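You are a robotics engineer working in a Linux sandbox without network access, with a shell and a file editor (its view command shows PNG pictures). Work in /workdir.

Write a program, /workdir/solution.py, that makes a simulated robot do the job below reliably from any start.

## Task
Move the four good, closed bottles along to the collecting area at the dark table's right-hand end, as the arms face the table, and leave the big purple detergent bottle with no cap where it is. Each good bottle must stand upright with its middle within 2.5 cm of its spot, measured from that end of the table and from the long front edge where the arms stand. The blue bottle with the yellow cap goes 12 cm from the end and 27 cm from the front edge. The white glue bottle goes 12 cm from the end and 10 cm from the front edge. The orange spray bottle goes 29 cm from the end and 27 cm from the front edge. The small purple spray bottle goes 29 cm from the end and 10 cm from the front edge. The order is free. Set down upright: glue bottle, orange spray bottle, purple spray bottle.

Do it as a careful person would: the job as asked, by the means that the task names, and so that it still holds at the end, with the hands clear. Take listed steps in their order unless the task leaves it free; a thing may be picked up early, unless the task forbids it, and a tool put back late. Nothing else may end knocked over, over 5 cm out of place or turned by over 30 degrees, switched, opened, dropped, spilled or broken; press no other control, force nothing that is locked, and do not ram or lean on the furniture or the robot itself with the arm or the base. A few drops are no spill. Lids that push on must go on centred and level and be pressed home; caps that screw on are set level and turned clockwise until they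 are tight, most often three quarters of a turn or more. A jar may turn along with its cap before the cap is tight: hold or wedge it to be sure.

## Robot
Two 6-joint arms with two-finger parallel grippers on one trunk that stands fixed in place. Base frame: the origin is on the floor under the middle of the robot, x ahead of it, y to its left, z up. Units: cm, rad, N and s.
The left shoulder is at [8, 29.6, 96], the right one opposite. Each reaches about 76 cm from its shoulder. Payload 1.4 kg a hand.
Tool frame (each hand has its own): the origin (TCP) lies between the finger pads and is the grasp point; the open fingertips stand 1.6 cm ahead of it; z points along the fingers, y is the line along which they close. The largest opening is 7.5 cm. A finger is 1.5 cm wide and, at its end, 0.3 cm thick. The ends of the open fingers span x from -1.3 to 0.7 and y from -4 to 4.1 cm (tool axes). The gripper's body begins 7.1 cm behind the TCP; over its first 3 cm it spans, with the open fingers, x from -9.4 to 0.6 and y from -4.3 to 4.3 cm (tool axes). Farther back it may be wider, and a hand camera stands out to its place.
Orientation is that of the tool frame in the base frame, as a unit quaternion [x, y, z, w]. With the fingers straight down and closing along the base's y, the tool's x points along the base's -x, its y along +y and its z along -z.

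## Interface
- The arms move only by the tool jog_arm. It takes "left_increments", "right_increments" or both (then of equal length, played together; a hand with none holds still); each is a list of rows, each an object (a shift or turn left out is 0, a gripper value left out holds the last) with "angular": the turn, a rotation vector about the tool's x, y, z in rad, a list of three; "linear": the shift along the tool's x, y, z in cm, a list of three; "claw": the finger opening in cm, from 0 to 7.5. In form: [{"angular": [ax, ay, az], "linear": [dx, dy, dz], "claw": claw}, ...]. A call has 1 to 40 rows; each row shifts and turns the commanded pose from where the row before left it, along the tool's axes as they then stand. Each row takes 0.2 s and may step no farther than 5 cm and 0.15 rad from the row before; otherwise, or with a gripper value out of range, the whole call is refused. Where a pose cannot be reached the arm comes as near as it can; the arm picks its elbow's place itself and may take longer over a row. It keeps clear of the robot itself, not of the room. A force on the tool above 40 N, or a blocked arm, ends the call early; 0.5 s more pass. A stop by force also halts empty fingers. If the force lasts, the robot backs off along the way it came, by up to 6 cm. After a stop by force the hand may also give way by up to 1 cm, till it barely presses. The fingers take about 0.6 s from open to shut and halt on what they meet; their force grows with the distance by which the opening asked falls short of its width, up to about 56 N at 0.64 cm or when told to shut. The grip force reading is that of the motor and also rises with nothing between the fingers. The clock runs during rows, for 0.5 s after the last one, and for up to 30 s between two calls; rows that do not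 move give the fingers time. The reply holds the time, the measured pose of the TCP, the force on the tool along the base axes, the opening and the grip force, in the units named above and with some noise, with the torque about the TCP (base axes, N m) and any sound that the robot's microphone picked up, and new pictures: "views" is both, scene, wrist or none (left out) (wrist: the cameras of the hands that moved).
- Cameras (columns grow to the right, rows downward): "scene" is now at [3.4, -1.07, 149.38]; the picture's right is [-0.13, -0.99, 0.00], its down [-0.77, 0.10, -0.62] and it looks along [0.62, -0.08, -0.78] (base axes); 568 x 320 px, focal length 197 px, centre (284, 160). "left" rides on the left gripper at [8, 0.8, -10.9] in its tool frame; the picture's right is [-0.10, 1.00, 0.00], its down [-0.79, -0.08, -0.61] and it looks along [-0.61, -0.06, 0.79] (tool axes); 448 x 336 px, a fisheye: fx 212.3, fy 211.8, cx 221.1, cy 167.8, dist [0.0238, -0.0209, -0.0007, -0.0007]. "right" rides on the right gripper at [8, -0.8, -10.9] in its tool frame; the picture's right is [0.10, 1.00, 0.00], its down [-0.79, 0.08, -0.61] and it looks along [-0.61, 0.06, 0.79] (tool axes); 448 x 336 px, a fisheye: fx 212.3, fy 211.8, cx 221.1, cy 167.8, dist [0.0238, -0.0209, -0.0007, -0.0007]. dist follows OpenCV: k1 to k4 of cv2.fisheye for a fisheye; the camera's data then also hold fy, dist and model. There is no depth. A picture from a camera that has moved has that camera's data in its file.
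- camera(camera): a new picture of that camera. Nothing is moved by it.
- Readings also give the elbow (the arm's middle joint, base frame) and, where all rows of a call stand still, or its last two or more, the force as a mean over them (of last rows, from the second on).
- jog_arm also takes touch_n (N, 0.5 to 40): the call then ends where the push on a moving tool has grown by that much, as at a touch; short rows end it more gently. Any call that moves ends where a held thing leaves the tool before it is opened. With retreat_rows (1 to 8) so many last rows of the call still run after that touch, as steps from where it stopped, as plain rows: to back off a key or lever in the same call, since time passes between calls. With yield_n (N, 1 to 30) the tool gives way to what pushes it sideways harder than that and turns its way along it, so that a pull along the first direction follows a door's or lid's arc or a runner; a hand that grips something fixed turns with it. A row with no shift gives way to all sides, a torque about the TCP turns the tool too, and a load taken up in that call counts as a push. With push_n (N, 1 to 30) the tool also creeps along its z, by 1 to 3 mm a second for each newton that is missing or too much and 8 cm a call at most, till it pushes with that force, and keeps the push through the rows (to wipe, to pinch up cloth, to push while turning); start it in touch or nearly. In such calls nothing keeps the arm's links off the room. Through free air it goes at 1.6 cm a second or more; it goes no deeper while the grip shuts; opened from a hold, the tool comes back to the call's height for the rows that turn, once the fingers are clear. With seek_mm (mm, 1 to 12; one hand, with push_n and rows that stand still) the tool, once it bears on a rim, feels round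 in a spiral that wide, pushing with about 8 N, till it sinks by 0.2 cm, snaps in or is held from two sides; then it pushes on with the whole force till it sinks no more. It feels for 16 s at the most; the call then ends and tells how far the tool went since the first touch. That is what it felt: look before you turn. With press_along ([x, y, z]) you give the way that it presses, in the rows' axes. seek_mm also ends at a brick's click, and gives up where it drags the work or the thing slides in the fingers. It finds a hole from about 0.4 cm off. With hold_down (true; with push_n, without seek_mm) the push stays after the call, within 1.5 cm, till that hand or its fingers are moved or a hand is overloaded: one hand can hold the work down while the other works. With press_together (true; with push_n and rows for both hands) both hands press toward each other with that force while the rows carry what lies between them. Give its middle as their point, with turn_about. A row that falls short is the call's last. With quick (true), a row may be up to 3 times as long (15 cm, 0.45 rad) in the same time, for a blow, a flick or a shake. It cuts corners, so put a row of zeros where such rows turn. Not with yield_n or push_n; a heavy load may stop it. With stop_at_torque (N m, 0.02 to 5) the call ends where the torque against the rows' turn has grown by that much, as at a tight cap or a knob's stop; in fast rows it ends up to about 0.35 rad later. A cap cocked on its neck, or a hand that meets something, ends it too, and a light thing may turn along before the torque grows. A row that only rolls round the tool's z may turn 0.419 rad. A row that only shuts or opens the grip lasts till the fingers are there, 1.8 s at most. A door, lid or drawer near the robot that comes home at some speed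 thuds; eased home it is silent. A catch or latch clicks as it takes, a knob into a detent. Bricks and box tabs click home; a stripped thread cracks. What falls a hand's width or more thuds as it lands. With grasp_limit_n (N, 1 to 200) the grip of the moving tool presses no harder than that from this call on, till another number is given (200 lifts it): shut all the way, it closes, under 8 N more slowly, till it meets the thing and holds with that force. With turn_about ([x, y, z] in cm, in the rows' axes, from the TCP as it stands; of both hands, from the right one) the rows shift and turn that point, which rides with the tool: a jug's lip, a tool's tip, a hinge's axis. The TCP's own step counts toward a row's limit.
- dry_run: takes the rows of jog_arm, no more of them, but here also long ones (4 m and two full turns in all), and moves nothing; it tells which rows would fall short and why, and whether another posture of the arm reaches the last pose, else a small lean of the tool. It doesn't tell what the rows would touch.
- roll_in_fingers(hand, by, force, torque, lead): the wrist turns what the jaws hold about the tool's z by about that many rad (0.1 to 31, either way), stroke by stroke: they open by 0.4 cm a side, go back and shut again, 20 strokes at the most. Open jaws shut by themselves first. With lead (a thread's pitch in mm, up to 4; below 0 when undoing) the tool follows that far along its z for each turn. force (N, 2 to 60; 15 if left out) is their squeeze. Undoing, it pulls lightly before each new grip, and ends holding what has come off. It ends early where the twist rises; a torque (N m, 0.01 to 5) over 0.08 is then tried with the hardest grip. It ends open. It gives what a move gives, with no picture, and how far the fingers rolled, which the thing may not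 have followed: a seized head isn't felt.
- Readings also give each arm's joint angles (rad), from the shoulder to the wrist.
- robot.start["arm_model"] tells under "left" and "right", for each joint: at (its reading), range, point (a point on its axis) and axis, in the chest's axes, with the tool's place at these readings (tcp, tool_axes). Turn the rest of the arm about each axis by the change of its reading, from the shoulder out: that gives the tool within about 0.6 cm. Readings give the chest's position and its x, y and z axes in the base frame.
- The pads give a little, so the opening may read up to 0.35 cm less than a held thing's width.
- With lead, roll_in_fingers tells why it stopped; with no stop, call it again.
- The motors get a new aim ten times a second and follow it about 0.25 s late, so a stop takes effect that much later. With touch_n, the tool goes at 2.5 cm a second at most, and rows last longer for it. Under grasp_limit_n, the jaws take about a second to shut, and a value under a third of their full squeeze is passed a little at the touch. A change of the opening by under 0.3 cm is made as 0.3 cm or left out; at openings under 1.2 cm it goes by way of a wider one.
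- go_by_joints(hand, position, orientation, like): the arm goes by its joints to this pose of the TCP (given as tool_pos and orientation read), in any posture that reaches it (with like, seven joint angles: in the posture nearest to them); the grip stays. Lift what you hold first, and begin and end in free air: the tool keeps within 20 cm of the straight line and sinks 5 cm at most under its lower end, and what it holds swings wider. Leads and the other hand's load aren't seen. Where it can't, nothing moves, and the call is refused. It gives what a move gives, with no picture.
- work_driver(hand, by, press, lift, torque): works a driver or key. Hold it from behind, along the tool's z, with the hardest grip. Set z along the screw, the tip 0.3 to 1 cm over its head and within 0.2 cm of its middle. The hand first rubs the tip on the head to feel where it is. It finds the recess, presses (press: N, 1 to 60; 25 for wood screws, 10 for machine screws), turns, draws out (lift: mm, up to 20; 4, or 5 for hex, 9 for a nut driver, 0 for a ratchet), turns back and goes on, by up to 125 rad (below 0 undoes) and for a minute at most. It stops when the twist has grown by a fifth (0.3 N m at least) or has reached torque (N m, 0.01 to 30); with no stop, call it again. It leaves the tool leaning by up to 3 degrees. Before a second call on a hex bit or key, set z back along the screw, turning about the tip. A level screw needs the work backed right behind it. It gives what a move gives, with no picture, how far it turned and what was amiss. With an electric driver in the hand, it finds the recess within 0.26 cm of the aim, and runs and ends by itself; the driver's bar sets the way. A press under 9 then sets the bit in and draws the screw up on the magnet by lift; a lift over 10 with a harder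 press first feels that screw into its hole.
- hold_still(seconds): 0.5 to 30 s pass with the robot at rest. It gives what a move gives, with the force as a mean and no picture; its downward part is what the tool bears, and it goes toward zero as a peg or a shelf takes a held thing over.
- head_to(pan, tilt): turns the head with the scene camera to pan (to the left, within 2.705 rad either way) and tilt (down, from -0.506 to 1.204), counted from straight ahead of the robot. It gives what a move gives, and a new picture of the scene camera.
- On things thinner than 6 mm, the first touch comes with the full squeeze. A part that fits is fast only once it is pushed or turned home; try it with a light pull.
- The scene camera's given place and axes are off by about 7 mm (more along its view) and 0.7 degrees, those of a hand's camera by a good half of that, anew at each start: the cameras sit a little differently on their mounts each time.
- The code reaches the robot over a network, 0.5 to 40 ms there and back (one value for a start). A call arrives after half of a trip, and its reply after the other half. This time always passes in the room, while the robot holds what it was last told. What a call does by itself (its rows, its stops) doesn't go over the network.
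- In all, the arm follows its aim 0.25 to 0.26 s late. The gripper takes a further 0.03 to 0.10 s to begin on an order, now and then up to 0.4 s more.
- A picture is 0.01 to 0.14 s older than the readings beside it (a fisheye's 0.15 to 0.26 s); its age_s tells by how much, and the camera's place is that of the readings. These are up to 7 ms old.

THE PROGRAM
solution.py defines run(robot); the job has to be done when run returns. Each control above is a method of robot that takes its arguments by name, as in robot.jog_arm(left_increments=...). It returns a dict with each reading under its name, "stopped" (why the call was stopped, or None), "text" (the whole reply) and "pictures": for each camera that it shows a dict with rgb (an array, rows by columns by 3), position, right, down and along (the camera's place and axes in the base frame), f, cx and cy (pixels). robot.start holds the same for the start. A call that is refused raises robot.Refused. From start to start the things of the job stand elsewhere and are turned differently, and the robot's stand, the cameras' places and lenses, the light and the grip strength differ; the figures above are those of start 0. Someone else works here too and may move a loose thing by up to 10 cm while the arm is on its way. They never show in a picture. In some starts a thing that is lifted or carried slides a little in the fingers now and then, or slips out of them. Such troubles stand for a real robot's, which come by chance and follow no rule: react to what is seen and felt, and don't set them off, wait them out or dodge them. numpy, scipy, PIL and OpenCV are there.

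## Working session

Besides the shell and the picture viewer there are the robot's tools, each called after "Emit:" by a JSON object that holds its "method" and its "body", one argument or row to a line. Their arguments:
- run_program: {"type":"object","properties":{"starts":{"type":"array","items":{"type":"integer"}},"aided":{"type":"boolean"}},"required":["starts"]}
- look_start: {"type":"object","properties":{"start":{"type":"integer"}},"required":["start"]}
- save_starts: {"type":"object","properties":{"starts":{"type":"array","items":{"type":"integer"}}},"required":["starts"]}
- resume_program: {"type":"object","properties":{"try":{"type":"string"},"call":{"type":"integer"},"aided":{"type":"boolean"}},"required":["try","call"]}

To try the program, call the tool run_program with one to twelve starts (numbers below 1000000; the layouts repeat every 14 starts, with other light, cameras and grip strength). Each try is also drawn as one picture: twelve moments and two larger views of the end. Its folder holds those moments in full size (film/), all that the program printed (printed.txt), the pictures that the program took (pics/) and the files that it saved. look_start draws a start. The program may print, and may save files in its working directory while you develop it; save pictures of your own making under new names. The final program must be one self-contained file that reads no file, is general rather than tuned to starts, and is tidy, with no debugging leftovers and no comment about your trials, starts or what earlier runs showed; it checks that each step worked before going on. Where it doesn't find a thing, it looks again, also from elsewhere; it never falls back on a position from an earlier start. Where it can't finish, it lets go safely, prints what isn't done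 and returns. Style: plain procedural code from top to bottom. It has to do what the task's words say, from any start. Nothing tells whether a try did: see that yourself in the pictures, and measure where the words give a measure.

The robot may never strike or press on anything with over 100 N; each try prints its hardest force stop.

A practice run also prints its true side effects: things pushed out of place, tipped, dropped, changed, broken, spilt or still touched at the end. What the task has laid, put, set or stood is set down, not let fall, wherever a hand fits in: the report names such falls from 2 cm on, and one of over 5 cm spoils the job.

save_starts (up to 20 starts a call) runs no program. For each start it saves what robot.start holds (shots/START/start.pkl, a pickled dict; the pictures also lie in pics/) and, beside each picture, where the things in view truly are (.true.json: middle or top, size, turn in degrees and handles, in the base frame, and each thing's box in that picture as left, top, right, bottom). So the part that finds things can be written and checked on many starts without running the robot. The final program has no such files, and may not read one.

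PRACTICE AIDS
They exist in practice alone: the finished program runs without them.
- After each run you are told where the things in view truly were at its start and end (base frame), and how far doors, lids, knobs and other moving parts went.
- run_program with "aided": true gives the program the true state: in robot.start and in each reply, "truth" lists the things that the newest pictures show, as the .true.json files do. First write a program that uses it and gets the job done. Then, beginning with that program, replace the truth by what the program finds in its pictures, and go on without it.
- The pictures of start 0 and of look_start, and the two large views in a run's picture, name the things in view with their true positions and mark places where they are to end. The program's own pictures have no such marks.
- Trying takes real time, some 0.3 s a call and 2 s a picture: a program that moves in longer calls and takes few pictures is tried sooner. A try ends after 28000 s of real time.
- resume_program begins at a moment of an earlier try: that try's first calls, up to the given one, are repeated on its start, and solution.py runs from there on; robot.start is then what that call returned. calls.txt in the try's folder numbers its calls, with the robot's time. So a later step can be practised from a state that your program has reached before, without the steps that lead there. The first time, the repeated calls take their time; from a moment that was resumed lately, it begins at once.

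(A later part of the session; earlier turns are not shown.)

Emit:
{"method": "run_program", "body": {
  "starts": [42,44,46,48,50,55],
  "aided": true
}}

```text
start 42: the program ran to its end; ended at 436 s after 282 calls; force stops 0; side effects: none; picture: runs/009_start42/film.png
truly, at the start (base frame, cm): fabric softener middle [58.2, 15.8, 93.1], turned -90.0 degrees; table right end top [58.5, -24.0, 80.0], turned -90.0 degrees; glue bottle middle [46.6, 18.8, 88.7], turned 30.0 degrees; stain spray bottle middle [61.9, 34.8, 91.2], turned -90.0 degrees; linen spray bottle middle [45.0, 33.0, 91.2], turned -90.0 degrees; linen spray bottle trigger middle [45.0, 36.1, 98.0], turned to -0.0 degrees (shut 0.0, open 20.0); lid middle [58.2, 15.8, 104.8], turned -90.0 degrees; laundry detergent middle [59.0, 51.0, 94.1], turned -90.0 degrees; chevron reflector middle [70.4, 12.0, 80.0], its own corners [[67.7, 15.8, 80.0], [67.7, 8.2, 80.0], [74.0, 12.0, 80.0], [74.0, 12.0, 80.0]], 100% lying open
truly, at the end (base frame, cm): fabric softener middle [67.0, -30.4, 93.2], turned -130.0 degrees; table right end top [58.5, -24.0, 80.0], turned -90.0 degrees; glue bottle middle [48.9, -30.5, 88.8], turned -20.0 degrees; stain spray bottle middle [66.3, -13.2, 91.2], turned 124.0 degrees; linen spray bottle middle [48.9, -13.7, 91.2], turned -178.0 degrees; laundry detergent middle [59.0, 51.0, 94.1], turned -90.0 degrees; linen spray bottle trigger middle [52.0, -13.5, 98.0], turned to -0.0 degrees (shut 0.0, open 20.0); lid middle [67.0, -30.4, 104.9], turned -130.0 degrees
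truly, parts that move: linen spray bottle trigger turns from 0 (shut) to 20 (open) degrees: -0 at the start, -0 to -0 on the way, -0 at the end; stain spray bottle trigger turns from 0 (shut) to 20 (open) degrees: -0 at the start, -0 to -0 on the way, -0 at the end
  0.2 -0.3] z102.7 L5.5 w2.38 grip[ 0.7 -0.2 -0.4] | [65.8, -11.6] tilt3 foot1.6
271 held   or m0.82 err[ 0.2  0.5 -2.5] z100.6 L8.1 w2.38 grip[ 0.4 -0.2 -0.4] | [66.6, -13.0] tilt3 foot-0.1
274 down   or err[0.2 0.2 0. ] z100.5 L0.0 w2.38
275 near   or m0.75 err[0.2 0.2 0. ] z100.5 L0.0 w2.38 miss[-0.1 -0.4] place[ 66.  -11.5  -1. ] | [66.8, -13.2] tilt2 foot-0.1
277 open   or err[-0.2  0.4 -4. ] z96.5 L0.0 w7.49
                                                                                                                                                                                                                                                                                                                                                                                                                                                                                                                                                                                                                                                                                                                                                                                                                                                                                                                                                                                                                                                                                                                                                                                                                                                                                                                                                                                                                                                                                                                                                                                                                                                                                                                                                                                   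                                                                                     
TRIES bl/r near near gl/r near near pu/r near near or/l lost or/l lost or/l near near
FINAL seen {'bl': [0.1, 0.4], 'or': [-0.7, 0.4], 'gl': [-0.2, -0.0], 'pu': [-0.3, -0.4]}
FINAL true {'bl': ([1.0, 0.6], 0), 'or': ([0.3, 0.8], 0), 'gl': ([-0.1, 0.5], 0), 'pu': ([-0.1, 0.3], 0)}

start 44: the program ran to its end; ended at 580 s after 384 calls; force stops 0; side effects: none; picture: runs/009_start44/film.png
truly, at the start (base frame, cm): fabric softener middle [51.8, 8.7, 93.1], turned -90.0 degrees; table right end top [58.5, -19.0, 80.0], turned -90.0 degrees; glue bottle middle [47.2, 19.9, 88.7], turned 2.0 degrees; stain spray bottle middle [59.8, 33.5, 91.2], turned -90.0 degrees; linen spray bottle middle [47.4, 32.6, 91.2], turned -90.0 degrees; linen spray bottle trigger middle [47.4, 35.7, 98.0], turned to -0.0 degrees (shut 0.0, open 20.0); stain spray bottle trigger middle [59.8, 36.6, 98.0], turned to -0.0 degrees (shut 0.0, open 20.0); laundry detergent middle [59.0, 48.7, 94.1], turned -90.0 degrees; lid middle [51.8, 8.7, 104.8], turned -90.0 degrees; chevron reflector middle [70.4, 17.0, 80.0], its own corners [[67.7, 20.8, 80.0], [67.7, 13.2, 80.0], [74.0, 17.0, 80.0], [74.0, 17.0, 80.0]], 100% lying open
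truly, at the end (base frame, cm): fabric softener middle [66.3, -25.3, 93.1], turned -123.0 degrees; table right end top [58.5, -19.0, 80.0], turned -90.0 degrees; glue bottle middle [49.5, -25.2, 88.7], turned -59.0 degrees; stain spray bottle middle [67.4, -8.1, 91.2], turned 115.0 degrees; linen spray bottle middle [48.9, -7.0, 91.2], turned -151.0 degrees; laundry detergent middle [59.0, 48.7, 94.1], turned -90.0 degrees; lid middle [66.3, -25.3, 104.8], turned -123.0 degrees
truly, parts that move: linen spray bottle trigger turns from 0 (shut) to 20 (open) degrees: -0 at the start, -0 to -0 on the way, -0 at the end; stain spray bottle trigger turns from 0 (shut) to 20 (open) degrees: -0 at the start, -0 to -0 on the way, -0 at the end
.1 L5.5 w2.38 grip[-0.2  0.3  0.2] | [67.2, -6.0] tilt5 foot1.8
373 held   or m0.79 err[ 0.4  0.3 -0. ] z102.1 L5.5 w2.38 grip[-0.1  0.3  0.2] | [66.1, -8.4] tilt4 foot1.9
376 down   or err[0.7 0.2 0. ] z99.9 L0.0 w2.38
377 near   or m0.71 err[0.7 0.2 0. ] z99.9 L0.0 w2.38 miss[-0.4  0.2] place[65.  -6.  -1.2] | [66.5, -8.5] tilt5 foot-0.1
379 open   or err[0.7 0.2 0. ] z99.9 L0.0 w7.49
                                                                                                                                                                                                                                                                                                                                                                                                                                                                                                                                                                                                                                                                                                                                                                                                                                                                                                                                                                                                                                                                                                                                                                                                                                                                                                        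                                                                                                                                                                                                                                                                                                                                                                                                                                                                                                                                                                
TRIES bl/r near near gl/r pu/r near pu/r near gl/r near near gl/r lost gl/r near near gl/r near near or/l near near
FINAL seen {'bl': [-0.7, 0.1], 'or': [0.3, -0.0], 'gl': [0.4, -0.1], 'pu': [-0.3, 0.8]}
FINAL true {'bl': ([0.3, 0.7], 0), 'or': ([1.4, 0.9], 0), 'gl': ([0.5, 0.8], 0), 'pu': ([-0.1, 2.0], 0)}

start 46: the program ran to its end; ended at 1292 s after 880 calls; force stops 0; side effects: none; picture: runs/009_start46/film.png
truly, at the start (base frame, cm): fabric softener middle [50.1, 23.2, 93.1], turned -90.0 degrees; table right end top [53.5, -19.0, 80.0], turned -90.0 degrees; glue bottle middle [41.8, 14.9, 88.7], turned -163.0 degrees; stain spray bottle middle [50.5, 37.1, 91.2], turned -90.0 degrees; linen spray bottle middle [41.8, 40.1, 91.2], turned -90.0 degrees; linen spray bottle trigger middle [41.8, 43.2, 98.0], turned to -0.0 degrees (shut 0.0, open 20.0); stain spray bottle trigger middle [50.5, 40.2, 98.0], turned to -0.0 degrees (shut 0.0, open 20.0); lid middle [50.1, 23.2, 104.8], turned -90.0 degrees; laundry detergent middle [54.0, 55.9, 94.1], turned -90.0 degrees; chevron reflector middle [65.4, 17.0, 80.0], its own corners [[62.7, 20.8, 80.0], [62.7, 13.2, 80.0], [69.0, 17.0, 80.0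], [69.0, 17.0, 80.0]], 100% lying open
truly, at the end (base frame, cm): fabric softener middle [61.0, -25.7, 93.2], turned -168.0 degrees; table right end top [53.5, -19.0, 80.0], turned -90.0 degrees; glue bottle middle [44.2, -25.5, 88.7], turned 141.0 degrees; stain spray bottle middle [59.2, -8.9, 91.2], turned 137.0 degrees; linen spray bottle middle [43.8, -8.3, 91.2], turned 137.0 degrees; laundry detergent middle [54.0, 55.9, 94.1], turned -90.0 degrees; lid middle [61.0, -25.7, 104.9], turned -168.0 degrees; linen spray bottle trigger middle [46.1, -10.4, 98.0], turned to -0.0 degrees (shut 0.0, open 20.0)
truly, parts that move: linen spray bottle trigger turns from 0 (shut) to 20 (open) degrees: -0 at the start, -0 to -0 on the way, -0 at the end; stain spray bottle trigger turns from 0 (shut) to 20 (open) degrees: -0 at the start, -0 to -0 on the way, -0 at the end
0.4 -0.3  0. ] z102.9 L0.0 w2.39
874 near   or m0.36 err[ 0.4 -0.3  0. ] z102.9 L0.0 w2.39 miss[-2.  -0.3] place[64.  -7.9 -0.8] | [59.4, -8.5] tilt2 foot-0.1
876 open   or err[ 0.  -0.2 -0.6] z102.3 L0.0 w7.5
                                                                                                                                                                                                                                                                                                                                                                                                                                                                                                                                                                                                                                                                                                                                                                                                                                                                                                                                                                                                                                                                                                                                                                                                                                                                                                                                                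                                                                                                                                                                                                                                                                                                                                                                                                                                                                                                                        
TRIES bl/r near near gl/r near near gl/r near near gl/r near near gl/r near near gl/r near near gl/r near near gl/r near near gl/r near near gl/r near near gl/r near near gl/r near near gl/r near near gl/r near near gl/r near near gl/r near pu/l near or/l near near or/l near near or/l near near
FINAL seen {'bl': [0.2, -0.1], 'or': [-2.1, 0.2], 'gl': [0.2, 0.2], 'pu': [-0.3, 0.6]}
FINAL true {'bl': ([0.0, 0.3], 0), 'or': ([-1.8, 0.1], 0), 'gl': ([0.2, 0.5], 0), 'pu': ([-0.2, 0.7], 0)}

start 48: the program ran to its end; ended at 297 s after 188 calls; force stops 0; side effects: none; picture: runs/009_start48/film.png
truly, at the start (base frame, cm): fabric softener middle [60.2, 6.4, 93.1], turned -90.0 degrees; table right end top [53.5, -14.0, 80.0], turned -90.0 degrees; glue bottle middle [42.9, 7.3, 88.7], turned -148.0 degrees; stain spray bottle middle [51.7, 18.0, 91.2], turned -90.0 degrees; linen spray bottle middle [42.3, 18.6, 91.2], turned -90.0 degrees; linen spray bottle trigger middle [42.3, 21.7, 98.0], turned to -0.0 degrees (shut 0.0, open 20.0); laundry detergent middle [54.0, 36.0, 94.1], turned -90.0 degrees; stain spray bottle trigger middle [51.7, 21.1, 98.0], turned to -0.0 degrees (shut 0.0, open 20.0); chevron reflector middle [65.4, 22.0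, 80.0], its own corners [[62.7, 25.8, 80.0], [62.7, 18.2, 80.0], [69.0, 22.0, 80.0], [69.0, 22.0, 80.0]], 100% lying open; lid middle [60.2, 6.4, 104.8], turned -90.0 degrees
truly, at the end (base frame, cm): fabric softener middle [60.5, -20.5, 93.1], turned -115.0 degrees; table right end top [53.5, -14.0, 80.0], turned -90.0 degrees; glue bottle middle [43.9, -21.1, 88.8], turned 129.0 degrees; stain spray bottle middle [60.8, -3.9, 91.2], turned -158.0 degrees; linen spray bottle middle [43.8, -4.1, 91.2], turned -148.0 degrees; laundry detergent middle [54.0, 36.0, 94.1], turned -90.0 degrees; lid middle [60.5, -20.5, 104.8], turned -115.0 degrees
truly, parts that move: linen spray bottle trigger turns from 0 (shut) to 20 (open) degrees: -0 at the start, -0 to -0 on the way, -0 at the end; stain spray bottle trigger turns from 0 (shut) to 20 (open) degrees: -0 at the start, -0 to -0 on the way, -0 at the end
 foot-0.1
174 held   pu m0.90 err[ 0.5  0.5 -0.4] z102.2 L5.5 w2.39 grip[ 0.3 -0.2 -0.6] | [42.5, -4.2] tilt2 foot1.5
178 held   pu m0.88 err[0.1 0.4 0.3] z102.9 L4.5 w2.39 grip[ 0.3 -0.2 -0.6] | [43.7, -4.6] tilt2 foot2.3
181 down   pu err[0.2 0.4 0.1] z100.5 L0.0 w2.39
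182 near   pu m0.74 err[0.2 0.4 0.1] z100.5 L0.0 w2.39 miss[0.2 0.1] place[42.9 -6.2  0.6] | [43.9, -4.6] tilt2 foot-0.1
184 open   pu err[0.2 0.5 0.1] z100.4 L0.0 w7.47
                                                                                                                                                                                                                                                                                                                                                                                                                                                                                                                                                                                                                                                                                                                                                                                                                                                                                                                                                                                                                                                                                                                                                                                                                                                                                                                                                                                                                                                                                                                                                                                                                                                                                                                                                                                                                                                                        
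TRIES bl/r near or/r near near gl/r near near pu/r near near
FINAL seen {'bl': [0.2, 0.3], 'or': [0.4, 0.3], 'gl': [0.4, -0.3], 'pu': [-0.3, 0.1]}
FINAL true {'bl': ([-0.5, 0.5], 0), 'or': ([-0.2, 0.1], 0), 'gl': ([-0.1, -0.1], 0), 'pu': ([-0.2, -0.1], 0)}

start 50: the program ran to its end; ended at 409 s after 257 calls; force stops 0; side effects: none; picture: runs/009_start50/film.png
truly, at the start (base frame, cm): fabric softener middle [56.6, 14.0, 93.1], turned -90.0 degrees; table right end top [58.5, -24.0, 80.0], turned -90.0 degrees; glue bottle middle [45.8, 15.1, 88.7], turned -168.0 degrees; stain spray bottle middle [55.8, 37.6, 91.2], turned -90.0 degrees; linen spray bottle middle [45.7, 38.3, 91.2], turned -90.0 degrees; linen spray bottle trigger middle [45.7, 41.4, 98.0], turned to -0.0 degrees (shut 0.0, open 20.0); stain spray bottle trigger middle [55.8, 40.7, 98.0], turned to -0.0 degrees (shut 0.0, open 20.0); lid middle [56.6, 14.0, 104.8], turned -90.0 degrees; laundry detergent middle [59.0, 54.6, 94.1], turned -90.0 degrees; chevron reflector middle [70.4, 12.0, 80.0], its own corners [[67.7, 15.8, 80.0], [67.7, 8.2, 80.0], [74.0, 12.0, 80.0], [74.0, 12.0, 80.0]], 100% lying open
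truly, at the end (base frame, cm): fabric softener middle [66.0, -30.7, 93.1], turned -130.0 degrees; table right end top [58.5, -24.0, 80.0], turned -90.0 degrees; glue bottle middle [48.6, -29.5, 88.8], turned 142.0 degrees; stain spray bottle middle [65.6, -13.5, 91.2], turned 123.0 degrees; linen spray bottle middle [49.9, -13.7, 91.2], turned 132.0 degrees; linen spray bottle trigger middle [52.0, -16.0, 98.0], turned to -0.0 degrees (shut 0.0, open 20.0); laundry detergent middle [59.0, 54.6, 94.1], turned -90.0 degrees; lid middle [66.0, -30.7, 104.8], turned -130.0 degrees
truly, parts that move: linen spray bottle trigger turns from 0 (shut) to 20 (open) degrees: -0 at the start, -0 to -0 on the way, -0 at the end; stain spray bottle trigger turns from 0 (shut) to 20 (open) degrees: -0 at the start, -0 to -0 on the way, -0 at the end
.80 err[ 0.2 -0.2  0.3] z103.6 L7.1 w2.38 grip[ 0.3 -0.2 -0. ] | [66.6, -12.7] tilt2 foot1.9
246 held   or m0.78 err[-0.2 -0.2 -0.2] z103.1 L4.4 w2.38 grip[ 0.3 -0.1  0. ] | [65.1, -13.5] tilt1 foot1.7
249 down   or err[-0.1 -0.3  0.1] z101.1 L0.0 w2.38
250 near   or m0.52 err[-0.1 -0.3  0.1] z101.1 L0.0 w2.38 miss[ 0.5 -0.4] place[ 64.3 -11.9  -1. ] | [65.3, -13.6] tilt1 foot0.0
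252 open   or err[-0.1 -0.3  0.1] z101.1 L0.0 w7.49
                                                                                                                                                                                                                                                                                                                                                                                                                                                                                                                                                                                                                                                                                                                                                                                                                                                                                                                                                                                                                                                                                                                                                                                                                                                                                                                                                                                                                                                                                                                                                                                                                                                                                                                                                                                                                                                                        
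TRIES bl/r near near gl/r near pu/l near near or/l near near or/l near
FINAL seen {'bl': [-0.5, 0.2], 'or': [-0.9, 0.5], 'gl': [-0.3, 1.0], 'pu': [1.0, 0.0]}
FINAL true {'bl': ([0.0, 0.3], 0), 'or': ([-0.4, 0.5], 0), 'gl': ([-0.4, 1.5], 0), 'pu': ([0.9, 0.3], 0)}

start 55: the program ran to its end; ended at 341 s after 211 calls; force stops 0; side effects: none; picture: runs/009_start55/film.png
truly, at the start (base frame, cm): fabric softener middle [73.2, 7.2, 93.1], turned -90.0 degrees; table right end top [58.5, -14.0, 80.0], turned -90.0 degrees; glue bottle middle [46.6, 9.2, 88.7], turned -178.0 degrees; stain spray bottle middle [62.2, 25.0, 91.2], turned -90.0 degrees; linen spray bottle middle [48.8, 22.8, 91.2], turned -90.0 degrees; laundry detergent middle [59.0, 42.8, 94.1], turned -90.0 degrees; chevron reflector middle [70.4, 22.0, 80.0], its own corners [[67.7, 25.8, 80.0], [67.7, 18.2, 80.0], [74.0, 22.0, 80.0], [74.0, 22.0, 80.0]], 100% lying open
truly, at the end (base frame, cm): fabric softener middle [65.7, -21.1, 93.1], turned -138.0 degrees; table right end top [58.5, -14.0, 80.0], turned -90.0 degrees; glue bottle middle [48.5, -20.5, 88.7], turned 152.0 degrees; stain spray bottle middle [62.2, 25.0, 91.2], turned -90.0 degrees; linen spray bottle middle [49.1, -3.5, 91.2], turned -147.0 degrees; laundry detergent middle [59.0, 42.8, 94.1], turned -90.0 degrees
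truly, parts that move: linen spray bottle trigger turns from 0 (shut) to 20 (open) degrees: -0 at the start, -0 to -0 on the way, -0 at the end; stain spray bottle trigger turns from 0 (shut) to 20 (open) degrees: -0 at the start, -0 to -0 on the way, -0 at the end
ip[ 0.2 -0.3  0. ] | [49.5, -2.4] tilt3 foot1.6
201 held   pu m0.80 err[0.7 0.6 0.2] z102.7 L6.0 w2.39 grip[ 0.2 -0.2 -0. ] | [49.2, -4.1] tilt3 foot2.1
204 down   pu err[0.6 0.5 0.1] z100.6 L0.0 w2.39
205 near   pu m0.69 err[0.6 0.5 0.1] z100.6 L0.0 w2.39 miss[-0.3  0. ] place[49.2 -3.6  0.6] | [49.1, -4.1] tilt3 foot-0.1
207 open   pu err[ 0.5  0.4 -0.6] z100.0 L0.0 w7.5
Not done: the orange sprayer stands 29.6 cm from its spot.
                                                                                                                                                                                                                                                                                                                                                                                                                                                                                                                                                                                                                                                                                                                                                                                                                                                                                                                                                                                                                                                                                                                                                                                                                                                                                                                                                                                                                                                                                                                                                                                                                                                                                                                                                                  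                                                                                                      
TRIES bl/l bl/r lost bl/r near near gl/r near near pu/r near near
FINAL seen {'bl': [0.0, -0.5], 'or': [-3.5, 29.4], 'gl': [-0.3, -0.2], 'pu': [0.1, 0.3]}
FINAL true {'bl': ([-0.3, -0.1], 0), 'or': ([-3.8, 29.0], 0), 'gl': ([-0.5, 0.5], 0), 'pu': ([0.1, 0.5], 0)}
```

```bash
cd /workdir && ls . dev runs && cat dev/build.sh && cat dev/kin.py dev/shapes.py dev/vision.py
```

```text
.:
__pycache__
dev
pics
runs
shots
solution.py
start0
tab.py

dev:
base.py
build.sh
cam.py
devlog.py
e1.py
e2.py
e3.py
e4.py
job.py
kin.py
lib.py
mont.py
move.py
near.py
plan.py
refine.py
replay.py
shapes.py
show.py
simplan.py
t1.py
t2.py
t3.py
t4.py
t5.py
t6.py
vision.py

runs:
002_start1
003_start13
004_start13
005_start2
006_start1
007_start28
007_start31
007_start32
007_start33
007_start34
007_start35
007_start36
007_start37
007_start38
007_start39
007_start40
008_start1
008_start33
009_start42
009_start44
009_start46
009_start48
009_start50
009_start55
#!/bin/bash
cd /workdir/dev
if [ "$1" = final ]; then cat kin.py shapes.py vision.py plan.py move.py job.py | grep -v '#DEV' > ../solution.py
else cat kin.py shapes.py vision.py plan.py move.py job.py devlog.py > ../solution.py; fi
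python3 -m py_compile ../solution.py && wc -l ../solution.py
"""Moves the four closed bottles to their spots at the right-hand end of the dark table."""
import cv2
import numpy as np
from scipy.ndimage import map_coordinates, maximum_filter
from scipy.spatial import cKDTree
from scipy.spatial.transform import Rotation

# Lengths are in cm, angles in rad, forces in N. A hand pose is (x, y, z, heading, pitch): the
# fingers point along the heading, pitched down by the pitch, and close along a level line.

UP = np.array([0.0, 0.0, 1.0])
DEG = np.pi / 180
TABLE_Z = 80.0
OPEN = 7.5

ARM_BASE = {"left": np.array([6.0, 30.0, 96.0]), "right": np.array([6.0, -30.0, 96.0])}
SHOULDER_OUT, UPPER_ARM, FOREARM, WRIST_LINK, HAND_LENGTH, HAND_CRANK = 2.0, 26.4, 25.22, 7.38, 16.68, 4.33
JOINT_LOW = np.array([-1.5, -0.9, 0.36, -1.22, -1.42, -1.9])
JOINT_HIGH = np.array([1.5, 1.9, 2.68, 1.70, 1.42, 1.9])
JOINT_STIFFNESS = np.array([8000.0, 8000.0, 8000.0, 1000.0, 1000.0, 1000.0])  # N cm / rad
PARK = {"left": np.array([23.0, 51.0, 104.0, 50 * DEG, 55 * DEG]),
        "right": np.array([26.0, -44.0, 104.0, -35 * DEG, 55 * DEG])}


# ---------------------------------------------------------------- arm geometry

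def wrap(angle, period=2 * np.pi):
    return (angle + period / 2) % period - period / 2


def dot(a, b):
    return np.sum(a * b, axis=-1)


def level(heading):
    """The level unit vector with this heading."""
    return np.stack([np.cos(heading), np.sin(heading), np.zeros_like(heading)], axis=-1)


def tool_axes(poses):
    """The tool's x, y and z (as columns) for hand poses."""
    heading, pitch = poses[..., 3], poses[..., 4, None]
    z = np.cos(pitch) * level(heading) - np.sin(pitch) * UP
    y = level(heading + np.pi / 2)
    return np.stack([np.cross(y, z), y, z], axis=-1)


def joints_for(hand, tcp, axes):
    """Turn, shoulder, elbow and wrist pitch, yaw and roll; the elbow is 0 for a place out of reach."""
    x, z = axes[..., 0], axes[..., 2]
    wrist = tcp - HAND_LENGTH * z - HAND_CRANK * x - ARM_BASE[hand]
    turn = np.arctan2(wrist[:, 1], wrist[:, 0])
    out, side = level(turn), level(turn + np.pi / 2)
    lean = np.arctan2(dot(z, out), z[:, 2]) % (2 * np.pi)
    far = dot(wrist, out) - SHOULDER_OUT - WRIST_LINK * np.sin(lean)
    high = wrist[:, 2] - WRIST_LINK * np.cos(lean)
    elbow = np.arccos(np.clip((far ** 2 + high ** 2 - UPPER_ARM ** 2 - FOREARM ** 2) / (2 * UPPER_ARM * FOREARM), -1, 1))
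    shoulder = np.arctan2(far, high) - np.arctan2(FOREARM * np.sin(elbow), UPPER_ARM + FOREARM * np.cos(elbow))
    unrolled = np.cos(lean)[:, None] * out - np.sin(lean)[:, None] * UP
    roll = np.arctan2(dot(np.cross(unrolled, x), z), dot(unrolled, x))
    return np.stack([turn, shoulder, elbow, lean - shoulder - elbow, np.arcsin(np.clip(dot(z, side), -1, 1)), roll], axis=1)


def arm_chain(hand, joints):
    """A point on each joint, the joints' axes, the TCP and the tool's axes."""
    out, side = level(joints[:, 0]), level(joints[:, 0] + np.pi / 2)
    leans = np.cumsum(joints[:, 1:4], axis=1).T[..., None]
    links = np.sin(leans) * out + np.cos(leans) * UP
    shoulder = ARM_BASE[hand] + SHOULDER_OUT * out
    elbow = shoulder + UPPER_ARM * links[0]
    pitch = elbow + FOREARM * links[1]
    wrist = pitch + WRIST_LINK * links[2]
    yaw, roll = joints[:, 4, None], joints[:, 5, None]
    z = np.cos(yaw) * links[2] + np.sin(yaw) * side
    unrolled = np.cross(side, links[2])
    x = np.cos(roll) * unrolled + np.sin(roll) * np.cross(z, unrolled)
    points = np.stack([shoulder - SHOULDER_OUT * out, shoulder, elbow, pitch, wrist, wrist], axis=1)
    hinges = np.stack([np.broadcast_to(UP, z.shape), side, side, side, -unrolled, z], axis=1)
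    return points, hinges, wrist + HAND_LENGTH * z + HAND_CRANK * x, np.stack([x, np.cross(z, x), z], axis=-1)


def pose_joints(hand, poses):
    return joints_for(hand, poses[:, :3], tool_axes(poses))


def give_under(hand, joints, load):
    """How far the soft joints have to be commanded past their places to bear a weight at the TCP."""
    points, hinges, tcp, _ = arm_chain(hand, joints)
    return dot(hinges, np.cross(tcp[:, None] - points, UP)) * np.reshape(load, (-1, 1)) / JOINT_STIFFNESS


# ---------------------------------------------------------------- the bottles
# A bottle's own frame: z up its neck from its foot, x along its wide side (to a sprayer's nozzle).
# Its place on the table is (x, y, yaw) of that frame. Its shape is a list of (colour, rings).

def oval(power):
    """Points round a unit outline that is the more square the higher the power."""
    angle = np.linspace(0, 2 * np.pi, 24, endpoint=False)
    return [np.sign(v) * np.abs(v) ** (2 / power) for v in (np.cos(angle), np.sin(angle))]


def stack(*rows):
    """Level rings from rows of (height, half width, half thickness, squareness)."""
    return np.array([np.stack([a * oval(n)[0], b * oval(n)[1], np.full(24, z)], axis=1) for z, a, b, n in rows])


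def bar(*rows):
    """Upright rings along x from rows of (x, bottom, top, half thickness)."""
    u, v = oval(6)
    return np.array([np.stack([np.full(24, x), b * u, (low + high + (high - low) * v) / 2], axis=1) for x, low, high, b in rows])


def sprayer(colour):
    return [(colour, stack((0.1, 4.05, 2.55, 2.6), (1, 4.25, 2.6, 2.6), (7, 4.25, 2.55, 2.7), (9, 3.9, 2.35, 2.3),
                           (11, 2.75, 1.85, 2.3), (13, 1.6, 1.6, 2), (14.5, 1.3, 1.25, 2), (16.4, 1.3, 1.3, 2))),
            ("orange", stack((16.4, 1.57, 1.57, 2), (18.2, 1.57, 1.57, 2))),
            ("orange", stack((18.2, 1.1, 1.1, 2), (19.45, 1.1, 1.1, 2))),
            ("white", bar((-3.65, 18.35, 19.95, 1.25), (-3.05, 18.2, 22.0, 1.3), (-2.05, 18.85, 22.45, 1.3),
                          (1.0, 19.3, 22.5, 1.3), (4.4, 20.35, 22.5, 1.27))),
            ("orange", bar((4.5, 20.6, 22.15, 0.85), (5.65, 20.6, 22.15, 0.85)))]


SHAPES = {
    "blue bottle": [
        ("blue", stack((0.1, 5.25, 3.0, 2.75), (1, 5.6, 3.3, 2.7), (5, 5.5, 3.3, 2.7), (9, 4.8, 3.05, 2.6), (12, 5.3, 3.2, 2.8),
                       (15, 5.65, 3.3, 2.85), (17, 5.4, 3.2, 2.7), (18.5, 4.55, 3.0, 2.3), (20.5, 3.2, 2.6, 2.2),
                       (22, 2.3, 2.25, 2), (22.9, 2.2, 2.2, 2))),
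        ("yellow", stack((22.9, 2.5, 2.5, 2), (26.6, 2.5, 2.5, 2)))],
    "glue bottle": [
        ("white", stack((0.1, 3.1, 1.9, 3), (0.8, 3.33, 2.0, 3), (8.5, 3.37, 2.03, 3), (10, 3.1, 1.9, 2.8), (11.5, 2.1, 1.6, 2.4),
                        (12.5, 1.42, 1.4, 2), (13.2, 1.25, 1.25, 2))),
        ("purple", stack((13.2, 1.43, 1.43, 2), (14.65, 1.43, 1.43, 2))),
        ("purple", stack((14.65, 0.75, 0.75, 2), (17.5, 0.25, 0.25, 2)))],
    "orange sprayer": sprayer("orange"),
    "purple sprayer": sprayer("purple"),
    "detergent": [
        ("purple", stack((0.1, 7.9, 4.3, 3), (1, 8.25, 4.6, 3), (11.5, 8.25, 4.6, 3), (18.5, 7.5, 3.7, 3), (23.5, 3.8, 2.7, 2.3))),
        ("purple", stack((23.5, 2.5, 2.5, 2), (25.6, 2.5, 2.5, 2)))],
}

# spot: from the table's end and from its front edge. grip: height and width of what the fingers take.
# middle: how far the middle lies from the neck. flat: the grip is on flat sides, else on a round cap.
JOBS = {
    "blue bottle": {"spot": (12, 27), "grip": (24.7, 4.82), "play": 1.0, "middle": 0.0, "flat": False, "weight": 11.0, "pitch": 35},
    "orange sprayer": {"spot": (29, 27), "grip": (20.7, 2.4), "play": 1.0, "middle": 0.65, "flat": True, "weight": 5.5, "pitch": 55},
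    "glue bottle": {"spot": (12, 10), "grip": (13.95, 2.83), "play": 0.7, "middle": 0.0, "flat": False, "weight": 2.8, "pitch": 30},
    "purple sprayer": {"spot": (29, 10), "grip": (20.7, 2.4), "play": 1.0, "middle": 0.65, "flat": True, "weight": 5.5, "pitch": 55},
}


def placed(points, x, y, yaw, z=TABLE_Z):
    """Points of a bottle's own frame in the base frame; the places may be arrays."""
    c, s = np.cos(yaw), np.sin(yaw)
    u, v, w = points[..., 0], points[..., 1], points[..., 2]
    return np.stack(np.broadcast_arrays(x + c * u - s * v, y + s * u + c * v, z + w), axis=-1)


def skin(name, gap):
    """Points on a bottle's surface, about this far apart."""
    points = np.vstack([np.linspace(a, b, 2 + int(np.abs(b - a).max() / 0.5)).reshape(-1, 3)
                        for _, rings in SHAPES[name] for a, b in zip(rings, rings[1:])])
    return points[np.unique(np.round(points / gap), axis=0, return_index=True)[1]]


SKIN = {name: skin(name, 1.0) for name in SHAPES}
HULL = {name: skin(name, 5.0) for name in JOBS}


def middle_of(name, place):
    return place[:2] + JOBS[name]["middle"] * level(place[2])[:2]


def spot_of(world, name):
    """Where a bottle's middle is to end. The world holds the places of the bottles and of the table's corner."""
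    from_end, from_front = JOBS[name]["spot"]
    return placed(np.array([from_front, from_end, 0.0]), *world["table"])[:2]


def off_spot(world, name):
    return np.linalg.norm(middle_of(name, world[name]) - spot_of(world, name))


# ---------------------------------------------------------------- seeing

# Hue and half its range in degrees, and the least saturation.
HUES = {"yellow": (46, 12, 0.5), "orange": (24, 14, 0.55), "blue": (217, 14, 0.5), "purple": (278, 24, 0.35)}
COLOURS = list(HUES) + ["white"]


def ramp(value, low, high):
    return np.clip((value - low) / (high - low), 0, 1)


def view_of(picture):
    """A picture with, for each pixel, how much it is of each bottle colour, and its tones for finding edges."""
    rgb = cv2.GaussianBlur(picture["rgb"].astype(np.float32) / 255, (0, 0), 0.6)
    hue, saturation, value = cv2.split(cv2.cvtColor(rgb, cv2.COLOR_RGB2HSV))
    maps = [ramp(np.abs(wrap(hue - middle, 360)), 1.4 * half, 0.8 * half) * ramp(saturation, least - 0.12, least + 0.08)
            * ramp(value, 0.05, 0.12) for middle, half, least in HUES.values()]
    maps.append(ramp(saturation, 0.4, 0.25) * ramp(value, 0.2, 0.4))
    if "dist" in picture:  # in the shadow of the hand, a cap or a head is too dark to tell its colour
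        for colour, darkest in (("yellow", 0.12), ("purple", 0.12), ("white", 0.3)):
            maps[COLOURS.index(colour)] = np.maximum(maps[COLOURS.index(colour)], 0.55 * ramp(value, darkest + 0.08, darkest))
    logs = np.log(rgb + 0.06)
    light = logs.mean(axis=2, keepdims=True)
    return {**picture, "maps": np.array(maps), "tones": np.moveaxis(0.6 * light + 1.5 * (logs - light), 2, 0)}


def project(view, points):
    """Pixel columns and rows of points in the base frame."""
    x, y, z = np.moveaxis((points - view["position"]) @ np.array([view["right"], view["down"], view["along"]]).T, -1, 0)
    scale = 1 / np.maximum(z, 1e-3)
    if "dist" in view:
        radius = np.hypot(x, y) + 1e-9
        angle = np.minimum(np.arctan2(radius, z), 1.5)
        scale = angle * np.polyval([*view["dist"][::-1], 1.0], angle ** 2) / radius
    return np.stack([view["cx"] + view["f"] * x * scale, view["cy"] + view.get("fy", view["f"]) * y * scale], axis=-1)


def sample(image, pixels):
    return map_coordinates(image, [pixels[..., 1], pixels[..., 0]], order=1, mode="nearest")


def colour_at(view, colours, pixels):
    """How much each pixel is of the colour (an index into COLOURS) given for it."""
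    return map_coordinates(view["maps"], np.broadcast_arrays(colours, pixels[..., 1], pixels[..., 0]), order=1)


def outline(view, name, origin, axes):
    """The visible borders of a bottle's parts: points in its own frame, outward normals in the picture, colours."""
    slabs = [(COLOURS.index(colour), np.vstack(pair)) for colour, rings in SHAPES[name] for pair in zip(rings, rings[1:])]
    eye = (view["position"] - origin) @ axes
    slabs.sort(key=lambda slab: -np.linalg.norm((slab[1].mean(axis=0) - eye) * [1, 1, 4]))
    height, width = view["rgb"].shape[:2]
    labels = np.full((height, width), -1, np.int8)
    found = []
    for colour, corners in slabs:
        pixels = np.clip(project(view, origin + corners @ axes.T), -2000, 2000)
        first = cv2.convexHull(pixels.astype(np.float32), returnPoints=False)[:, 0]
        cv2.fillConvexPoly(labels, np.round(16 * pixels[first]).astype(np.int32), colour, shift=4)
        second = np.roll(first, -1)
        edges = pixels[second] - pixels[first]
        lengths = np.linalg.norm(edges, axis=1) + 1e-9
        walk = np.interp(np.arange(0, lengths.sum(), 3.0 if "dist" in view else 1.5), np.r_[0, lengths.cumsum()], np.arange(len(first) + 1))
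        edge, share = walk.astype(int), (walk % 1)[:, None]
        found.append(np.column_stack([(1 - share) * corners[first[edge]] + share * corners[second[edge]],
                                      (edges[:, ::-1] * [1, -1] / lengths[:, None])[edge], np.full(len(edge), colour)]))
    found = np.vstack(found)
    pixels = project(view, origin + found[:, :3] @ axes.T)
    inner, outer = (map_coordinates(labels, (pixels + side * found[:, 3:5]).T[::-1], order=0, cval=-2) for side in (-1.2, 1.6))
    found = found[(inner == found[:, 5]) & (outer != inner) & (outer != -2) & (found[:, 2] < view.get("up to", np.inf))]
    return found[:, :3], found[:, 3:5], found[:, 5].astype(int)


def edge_strength(view, pixels, normals, colours, step, zoom):
    """How much contrast, and how much of the right colour, there is across an outline, over so many pixels each way.

    zoom is the number of pixels to a cm: seen from near, a bottle's glossy rim is wide and has little colour."""
    contrast = np.linalg.norm([sample(tone, pixels + step * normals) - sample(tone, pixels - step * normals) for tone in view["tones"]], axis=0)
    inside = np.maximum(*(colour_at(view, colours, pixels - deep * normals) for deep in (step + 0.8, max(step + 0.8, 0.45 * zoom))))
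    outside = colour_at(view, colours, pixels + (step + 1.1) * normals) * np.where(colours == COLOURS.index("white"), 0.3, 0.7)
    return contrast / (contrast + 0.3), inside * (1 - outside)


def fit_outline(view, name, origin, axes, spread, reaches):
    """Shifts and turns a bottle until its outline lies on the picture's edges, searching so many pixels each round.

    spread is how far it may be from the guess, along and about the base axes, turned about the place of the grip.
    Gives its origin, its axes and the share of the outline that was found."""
    pivot = np.array([0, 0, JOBS[name]["grip"][0] if "dist" in view else 0.0])
    total, match = np.zeros(6), 0.0
    for reach in reaches:
        points, normals, colours = outline(view, name, origin, axes)
        if len(points) < 12:
            return origin, axes, 0.0
        centre, arms = origin + axes @ pivot, (points - pivot) @ axes.T
        pixels = project(view, centre + arms)
        offsets = np.arange(-reach, reach + 0.01, 0.25 if reach < 4 else 0.5)
        zoom = view["f"] / np.linalg.norm(centre - view["position"])
        contrast, belongs = edge_strength(view, pixels[:, None] + offsets[:, None] * normals[:, None], normals[:, None], colours[:, None],
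                                          max(0.9, 0.09 * zoom), zoom)
        peaks = (contrast >= np.roll(contrast, 1, axis=1)) & (contrast >= np.roll(contrast, -1, axis=1))
        peaks[:, [0, -1]] = False
        strength = peaks * contrast * belongs
        best = (strength * (1 - 0.5 * (offsets / reach) ** 2)).argmax(axis=1)
        gaps, weights = offsets[best], ramp(strength[np.arange(len(best)), best], 0.08, 0.35)
        moves = [*np.eye(3), *(np.cross(axis, arms) for axis in np.eye(3))]
        slopes = np.stack([dot(project(view, centre + arms + 0.01 * move) - pixels, normals) / 0.01 for move in moves], axis=1)
        change = np.zeros(6)
        for _ in range(5):
            trust = weights / (1 + ((gaps - slopes @ change) / (0.3 + 0.25 * reach)) ** 2) ** 2
            change = np.linalg.solve((slopes.T * trust) @ slopes / 6 + np.diag(spread ** -2.0), (slopes.T * trust) @ gaps / 6 - total / spread ** 2)
        total += change
        axes = Rotation.from_rotvec(change[3:]).as_matrix() @ axes
        origin = centre + change[:3] - axes @ pivot
        hits = weights * (np.abs(gaps - slopes @ change) < (2.0 if "dist" in view else 1.0))
        match = (hits.mean() + np.mean([hits[colours == colour].mean() for colour in set(colours)])) / 2
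    return origin, axes, match


def upright(place):
    """Origin and axes of a bottle that stands at (x, y, yaw)."""
    return np.array([place[0], place[1], TABLE_Z]), Rotation.from_rotvec(place[2] * UP).as_matrix()


def place_of(origin, axes):
    return np.array([origin[0], origin[1], np.arctan2(axes[1, 0], axes[0, 0])])


def best_shift(view, name, origin, axes, shifts):
    """Of these shifts of a bottle, the one that brings most of its outline onto borders of its colours."""
    points, normals, colours = outline(view, name, origin, axes)
    if len(points) < 12:
        return np.zeros(3)
    some = slice(None, None, 1 + len(points) // 120)
    points, normals, colours = origin + points[some] @ axes.T, normals[some], colours[some]
    zoom = view["f"] / np.linalg.norm(points.mean(axis=0) - view["position"])
    contrast, belongs = edge_strength(view, project(view, points + shifts[:, None]), normals, colours, 2.5 if "dist" in view else 1.2, zoom)
    return shifts[((contrast * (0.15 + belongs)) @ (np.bincount(colours)[colours] ** -0.5)).argmax()]


def grid(*ranges):
    return np.stack(np.meshgrid(*ranges, indexing="ij"), axis=-1).reshape(-1, len(ranges))


STANDING = np.array([5, 5, 0.01, 0.001, 0.001, 1.0])
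# Heights on the side that faces the head camera at which each colour of a bottle is sure to show: (height, radius).
MARKS = {
    "blue bottle": {"yellow": [(24.5, 2.0), (26.6, 0)], "blue": [(16.5, 3.2), (19, 2.8), (21, 2.4)]},
    "glue bottle": {"purple": [(14.2, 1.2), (15.3, 0.3)], "white": [(7.5, 2.0), (9.5, 2.0), (11, 1.7), (12, 1.4)]},
    "orange sprayer": {"white": [(21.5, 0.8), (22.5, 0)], "orange": [(8, 2.5), (11, 2.0), (13.5, 1.5), (17, 1.6)]},
    "purple sprayer": {"white": [(21.5, 0.8), (22.5, 0)], "orange": [(17, 1.6)], "purple": [(8, 2.5), (11, 2.0), (13.5, 1.5)]},
    "detergent": {"purple": [(12, 4.5), (15, 4.5), (18, 4.5), (21, 4.5), (24, 2.5), (26, 1.0), (26.5, -2.0)]},
}


def candidates(view, name, count):
    """Places on the table where the colours of a bottle show at their heights, best first."""
    xs, ys = np.arange(30, 95, 0.5), np.arange(-52, 80, 0.5)
    spots = grid(xs, ys, [TABLE_Z])
    facing = level(np.arctan2(*(view["position"] - spots).T[1::-1]))
    score = 1.0
    for colour, marks in MARKS[name].items():
        score = score * np.mean([sample(view["maps"][COLOURS.index(colour)], project(view, spots + height * UP + radius * facing))
                                 for height, radius in marks], axis=0)
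    score = cv2.GaussianBlur(score.reshape(len(xs), len(ys)), (0, 0), 4.0 if name == "detergent" else 1.5)
    peaks = np.flatnonzero((score == maximum_filter(score, 9)) & (score > max(0.02, 0.08 * score.max())))
    return spots[peaks[np.argsort(-score.flat[peaks])][:count], :2]


def find_standing(view, name):
    """A bottle's place on the table in the head camera's picture, and how well its outline matches there."""
    trials = []
    near = np.arange(-2, 2.1, 0.5) * (2 if name == "detergent" else 1)
    for xy in candidates(view, name, 10 if name == "glue bottle" else 4):
        for yaw in np.arange(0, 360 if "sprayer" in name else 180, 30) * DEG:
            origin, axes = upright([*xy, yaw])
            origin = origin + best_shift(view, name, origin, axes, grid(near, near, [0]))
            trials.append(fit_outline(view, name, origin, axes, STANDING, (3, 2)))
    trials = [fit_outline(view, name, origin, axes, STANDING, (2.5, 2, 1.5, 1.5)) for origin, axes, _ in sorted(trials, key=lambda t: -t[2])[:4]]
    origin, axes, match = max(trials, key=lambda trial: trial[2], default=(*upright([0, 0, 0]), 0.0))
    return place_of(origin, axes), match


def find_ahead(view, name, origin, axes, within):
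    """A bottle's origin and axes in a hand camera's picture, searched within so many cm of a guess, and the match."""
    ahead = origin + JOBS[name]["grip"][0] * UP - view["position"]
    ahead /= np.linalg.norm(ahead)
    side = level(np.arctan2(ahead[1], ahead[0]) + np.pi / 2)
    across = np.linspace(-within, within, 21)
    shifts = grid(np.linspace(-within, within, 7), across, across[4:-4]) @ np.array([ahead, side, np.cross(ahead, side)])
    origin = origin + best_shift(view, name, origin, axes, shifts)
    return fit_outline(view, name, origin, axes, np.array([3, 3, 3, 0.07, 0.07, 0.3]), (9, 7, 5, 4, 3, 3))


def strongest_step(view, image, start, heading, offsets, stations):
    """The line on the table's plane across which an image falls most, searched from start along about this heading.

    Gives a point on it, the heading across it and the size of the step."""
    lines = []
    for turn in heading + np.arange(-8, 8.1, 0.4) * DEG:
        points = start + offsets[:, None, None] * level(turn) + stations[:, None] * level(turn + np.pi / 2)
        values = sample(image, project(view, points))
        steps = np.sort(values[:-6] - values[6:], axis=1)[:, len(stations) // 8:-len(stations) // 4].mean(axis=1)
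        lines.append((start + offsets[3 + steps.argmax()] * level(turn), turn, steps.max()))
    return max(lines, key=lambda line: line[2])


def find_table(view):
    """The place (x, y, yaw) of the table's right front corner, from its wooden front edge and from where its dark
    top ends, and how plainly these two show."""
    red, green, blue = cv2.split(np.log(cv2.GaussianBlur(view["rgb"].astype(np.float32) / 255, (0, 0), 0.6) + 0.06))
    warmth, light = red - blue, (red + green + blue) / 3
    front, yaw, front_step = strongest_step(view, warmth + 0.3 * light, TABLE_Z * UP, 0.0, np.arange(20, 60, 0.15), np.arange(-25, 30.0))
    depth, length = level(yaw), level(yaw + np.pi / 2)
    top = project(view, front + grid(np.arange(3, 38.0), np.arange(-20, 10.0)) @ np.array([depth, length]))
    other = np.maximum(ramp(warmth - np.median(sample(warmth, top)), 0.03, 0.25), ramp(light - np.median(sample(light, top)), 0.35, 0.9))
    end, _, end_step = strongest_step(view, other, front + 16 * depth, yaw + np.pi / 2, np.arange(-65, -10, 0.15), np.arange(-13, 13, 0.5))
    corner = front + dot(end - front, length) * length
    return np.r_[corner[:2], yaw], min(3 * front_step, 1.5 * end_step)


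def find_near(view, name, place, within):
    """The place of a bottle with a hand round its top in the head camera's picture, near a guess, and the match."""
    origin, axes = upright(place)
    near = np.arange(-within, within + 0.1, 0.3)
    light = view["tones"].mean(axis=0)
    label = ramp(light - np.median(sample(light, project(view, origin + 2.5 * grid(near, near, [0])))), 0.3, 0.55)
    view = {**view, "maps": np.maximum(view["maps"], label), "up to": 0.45 * JOBS[name]["grip"][0]}
    origin = origin + best_shift(view, name, origin, axes, grid(near, near, [0]))
    origin, axes, match = fit_outline(view, name, origin, axes, STANDING * [1, 1, 1, 1, 1, 0.1], (3, 2.5, 2, 1.5))
    return place_of(origin, axes), match
```

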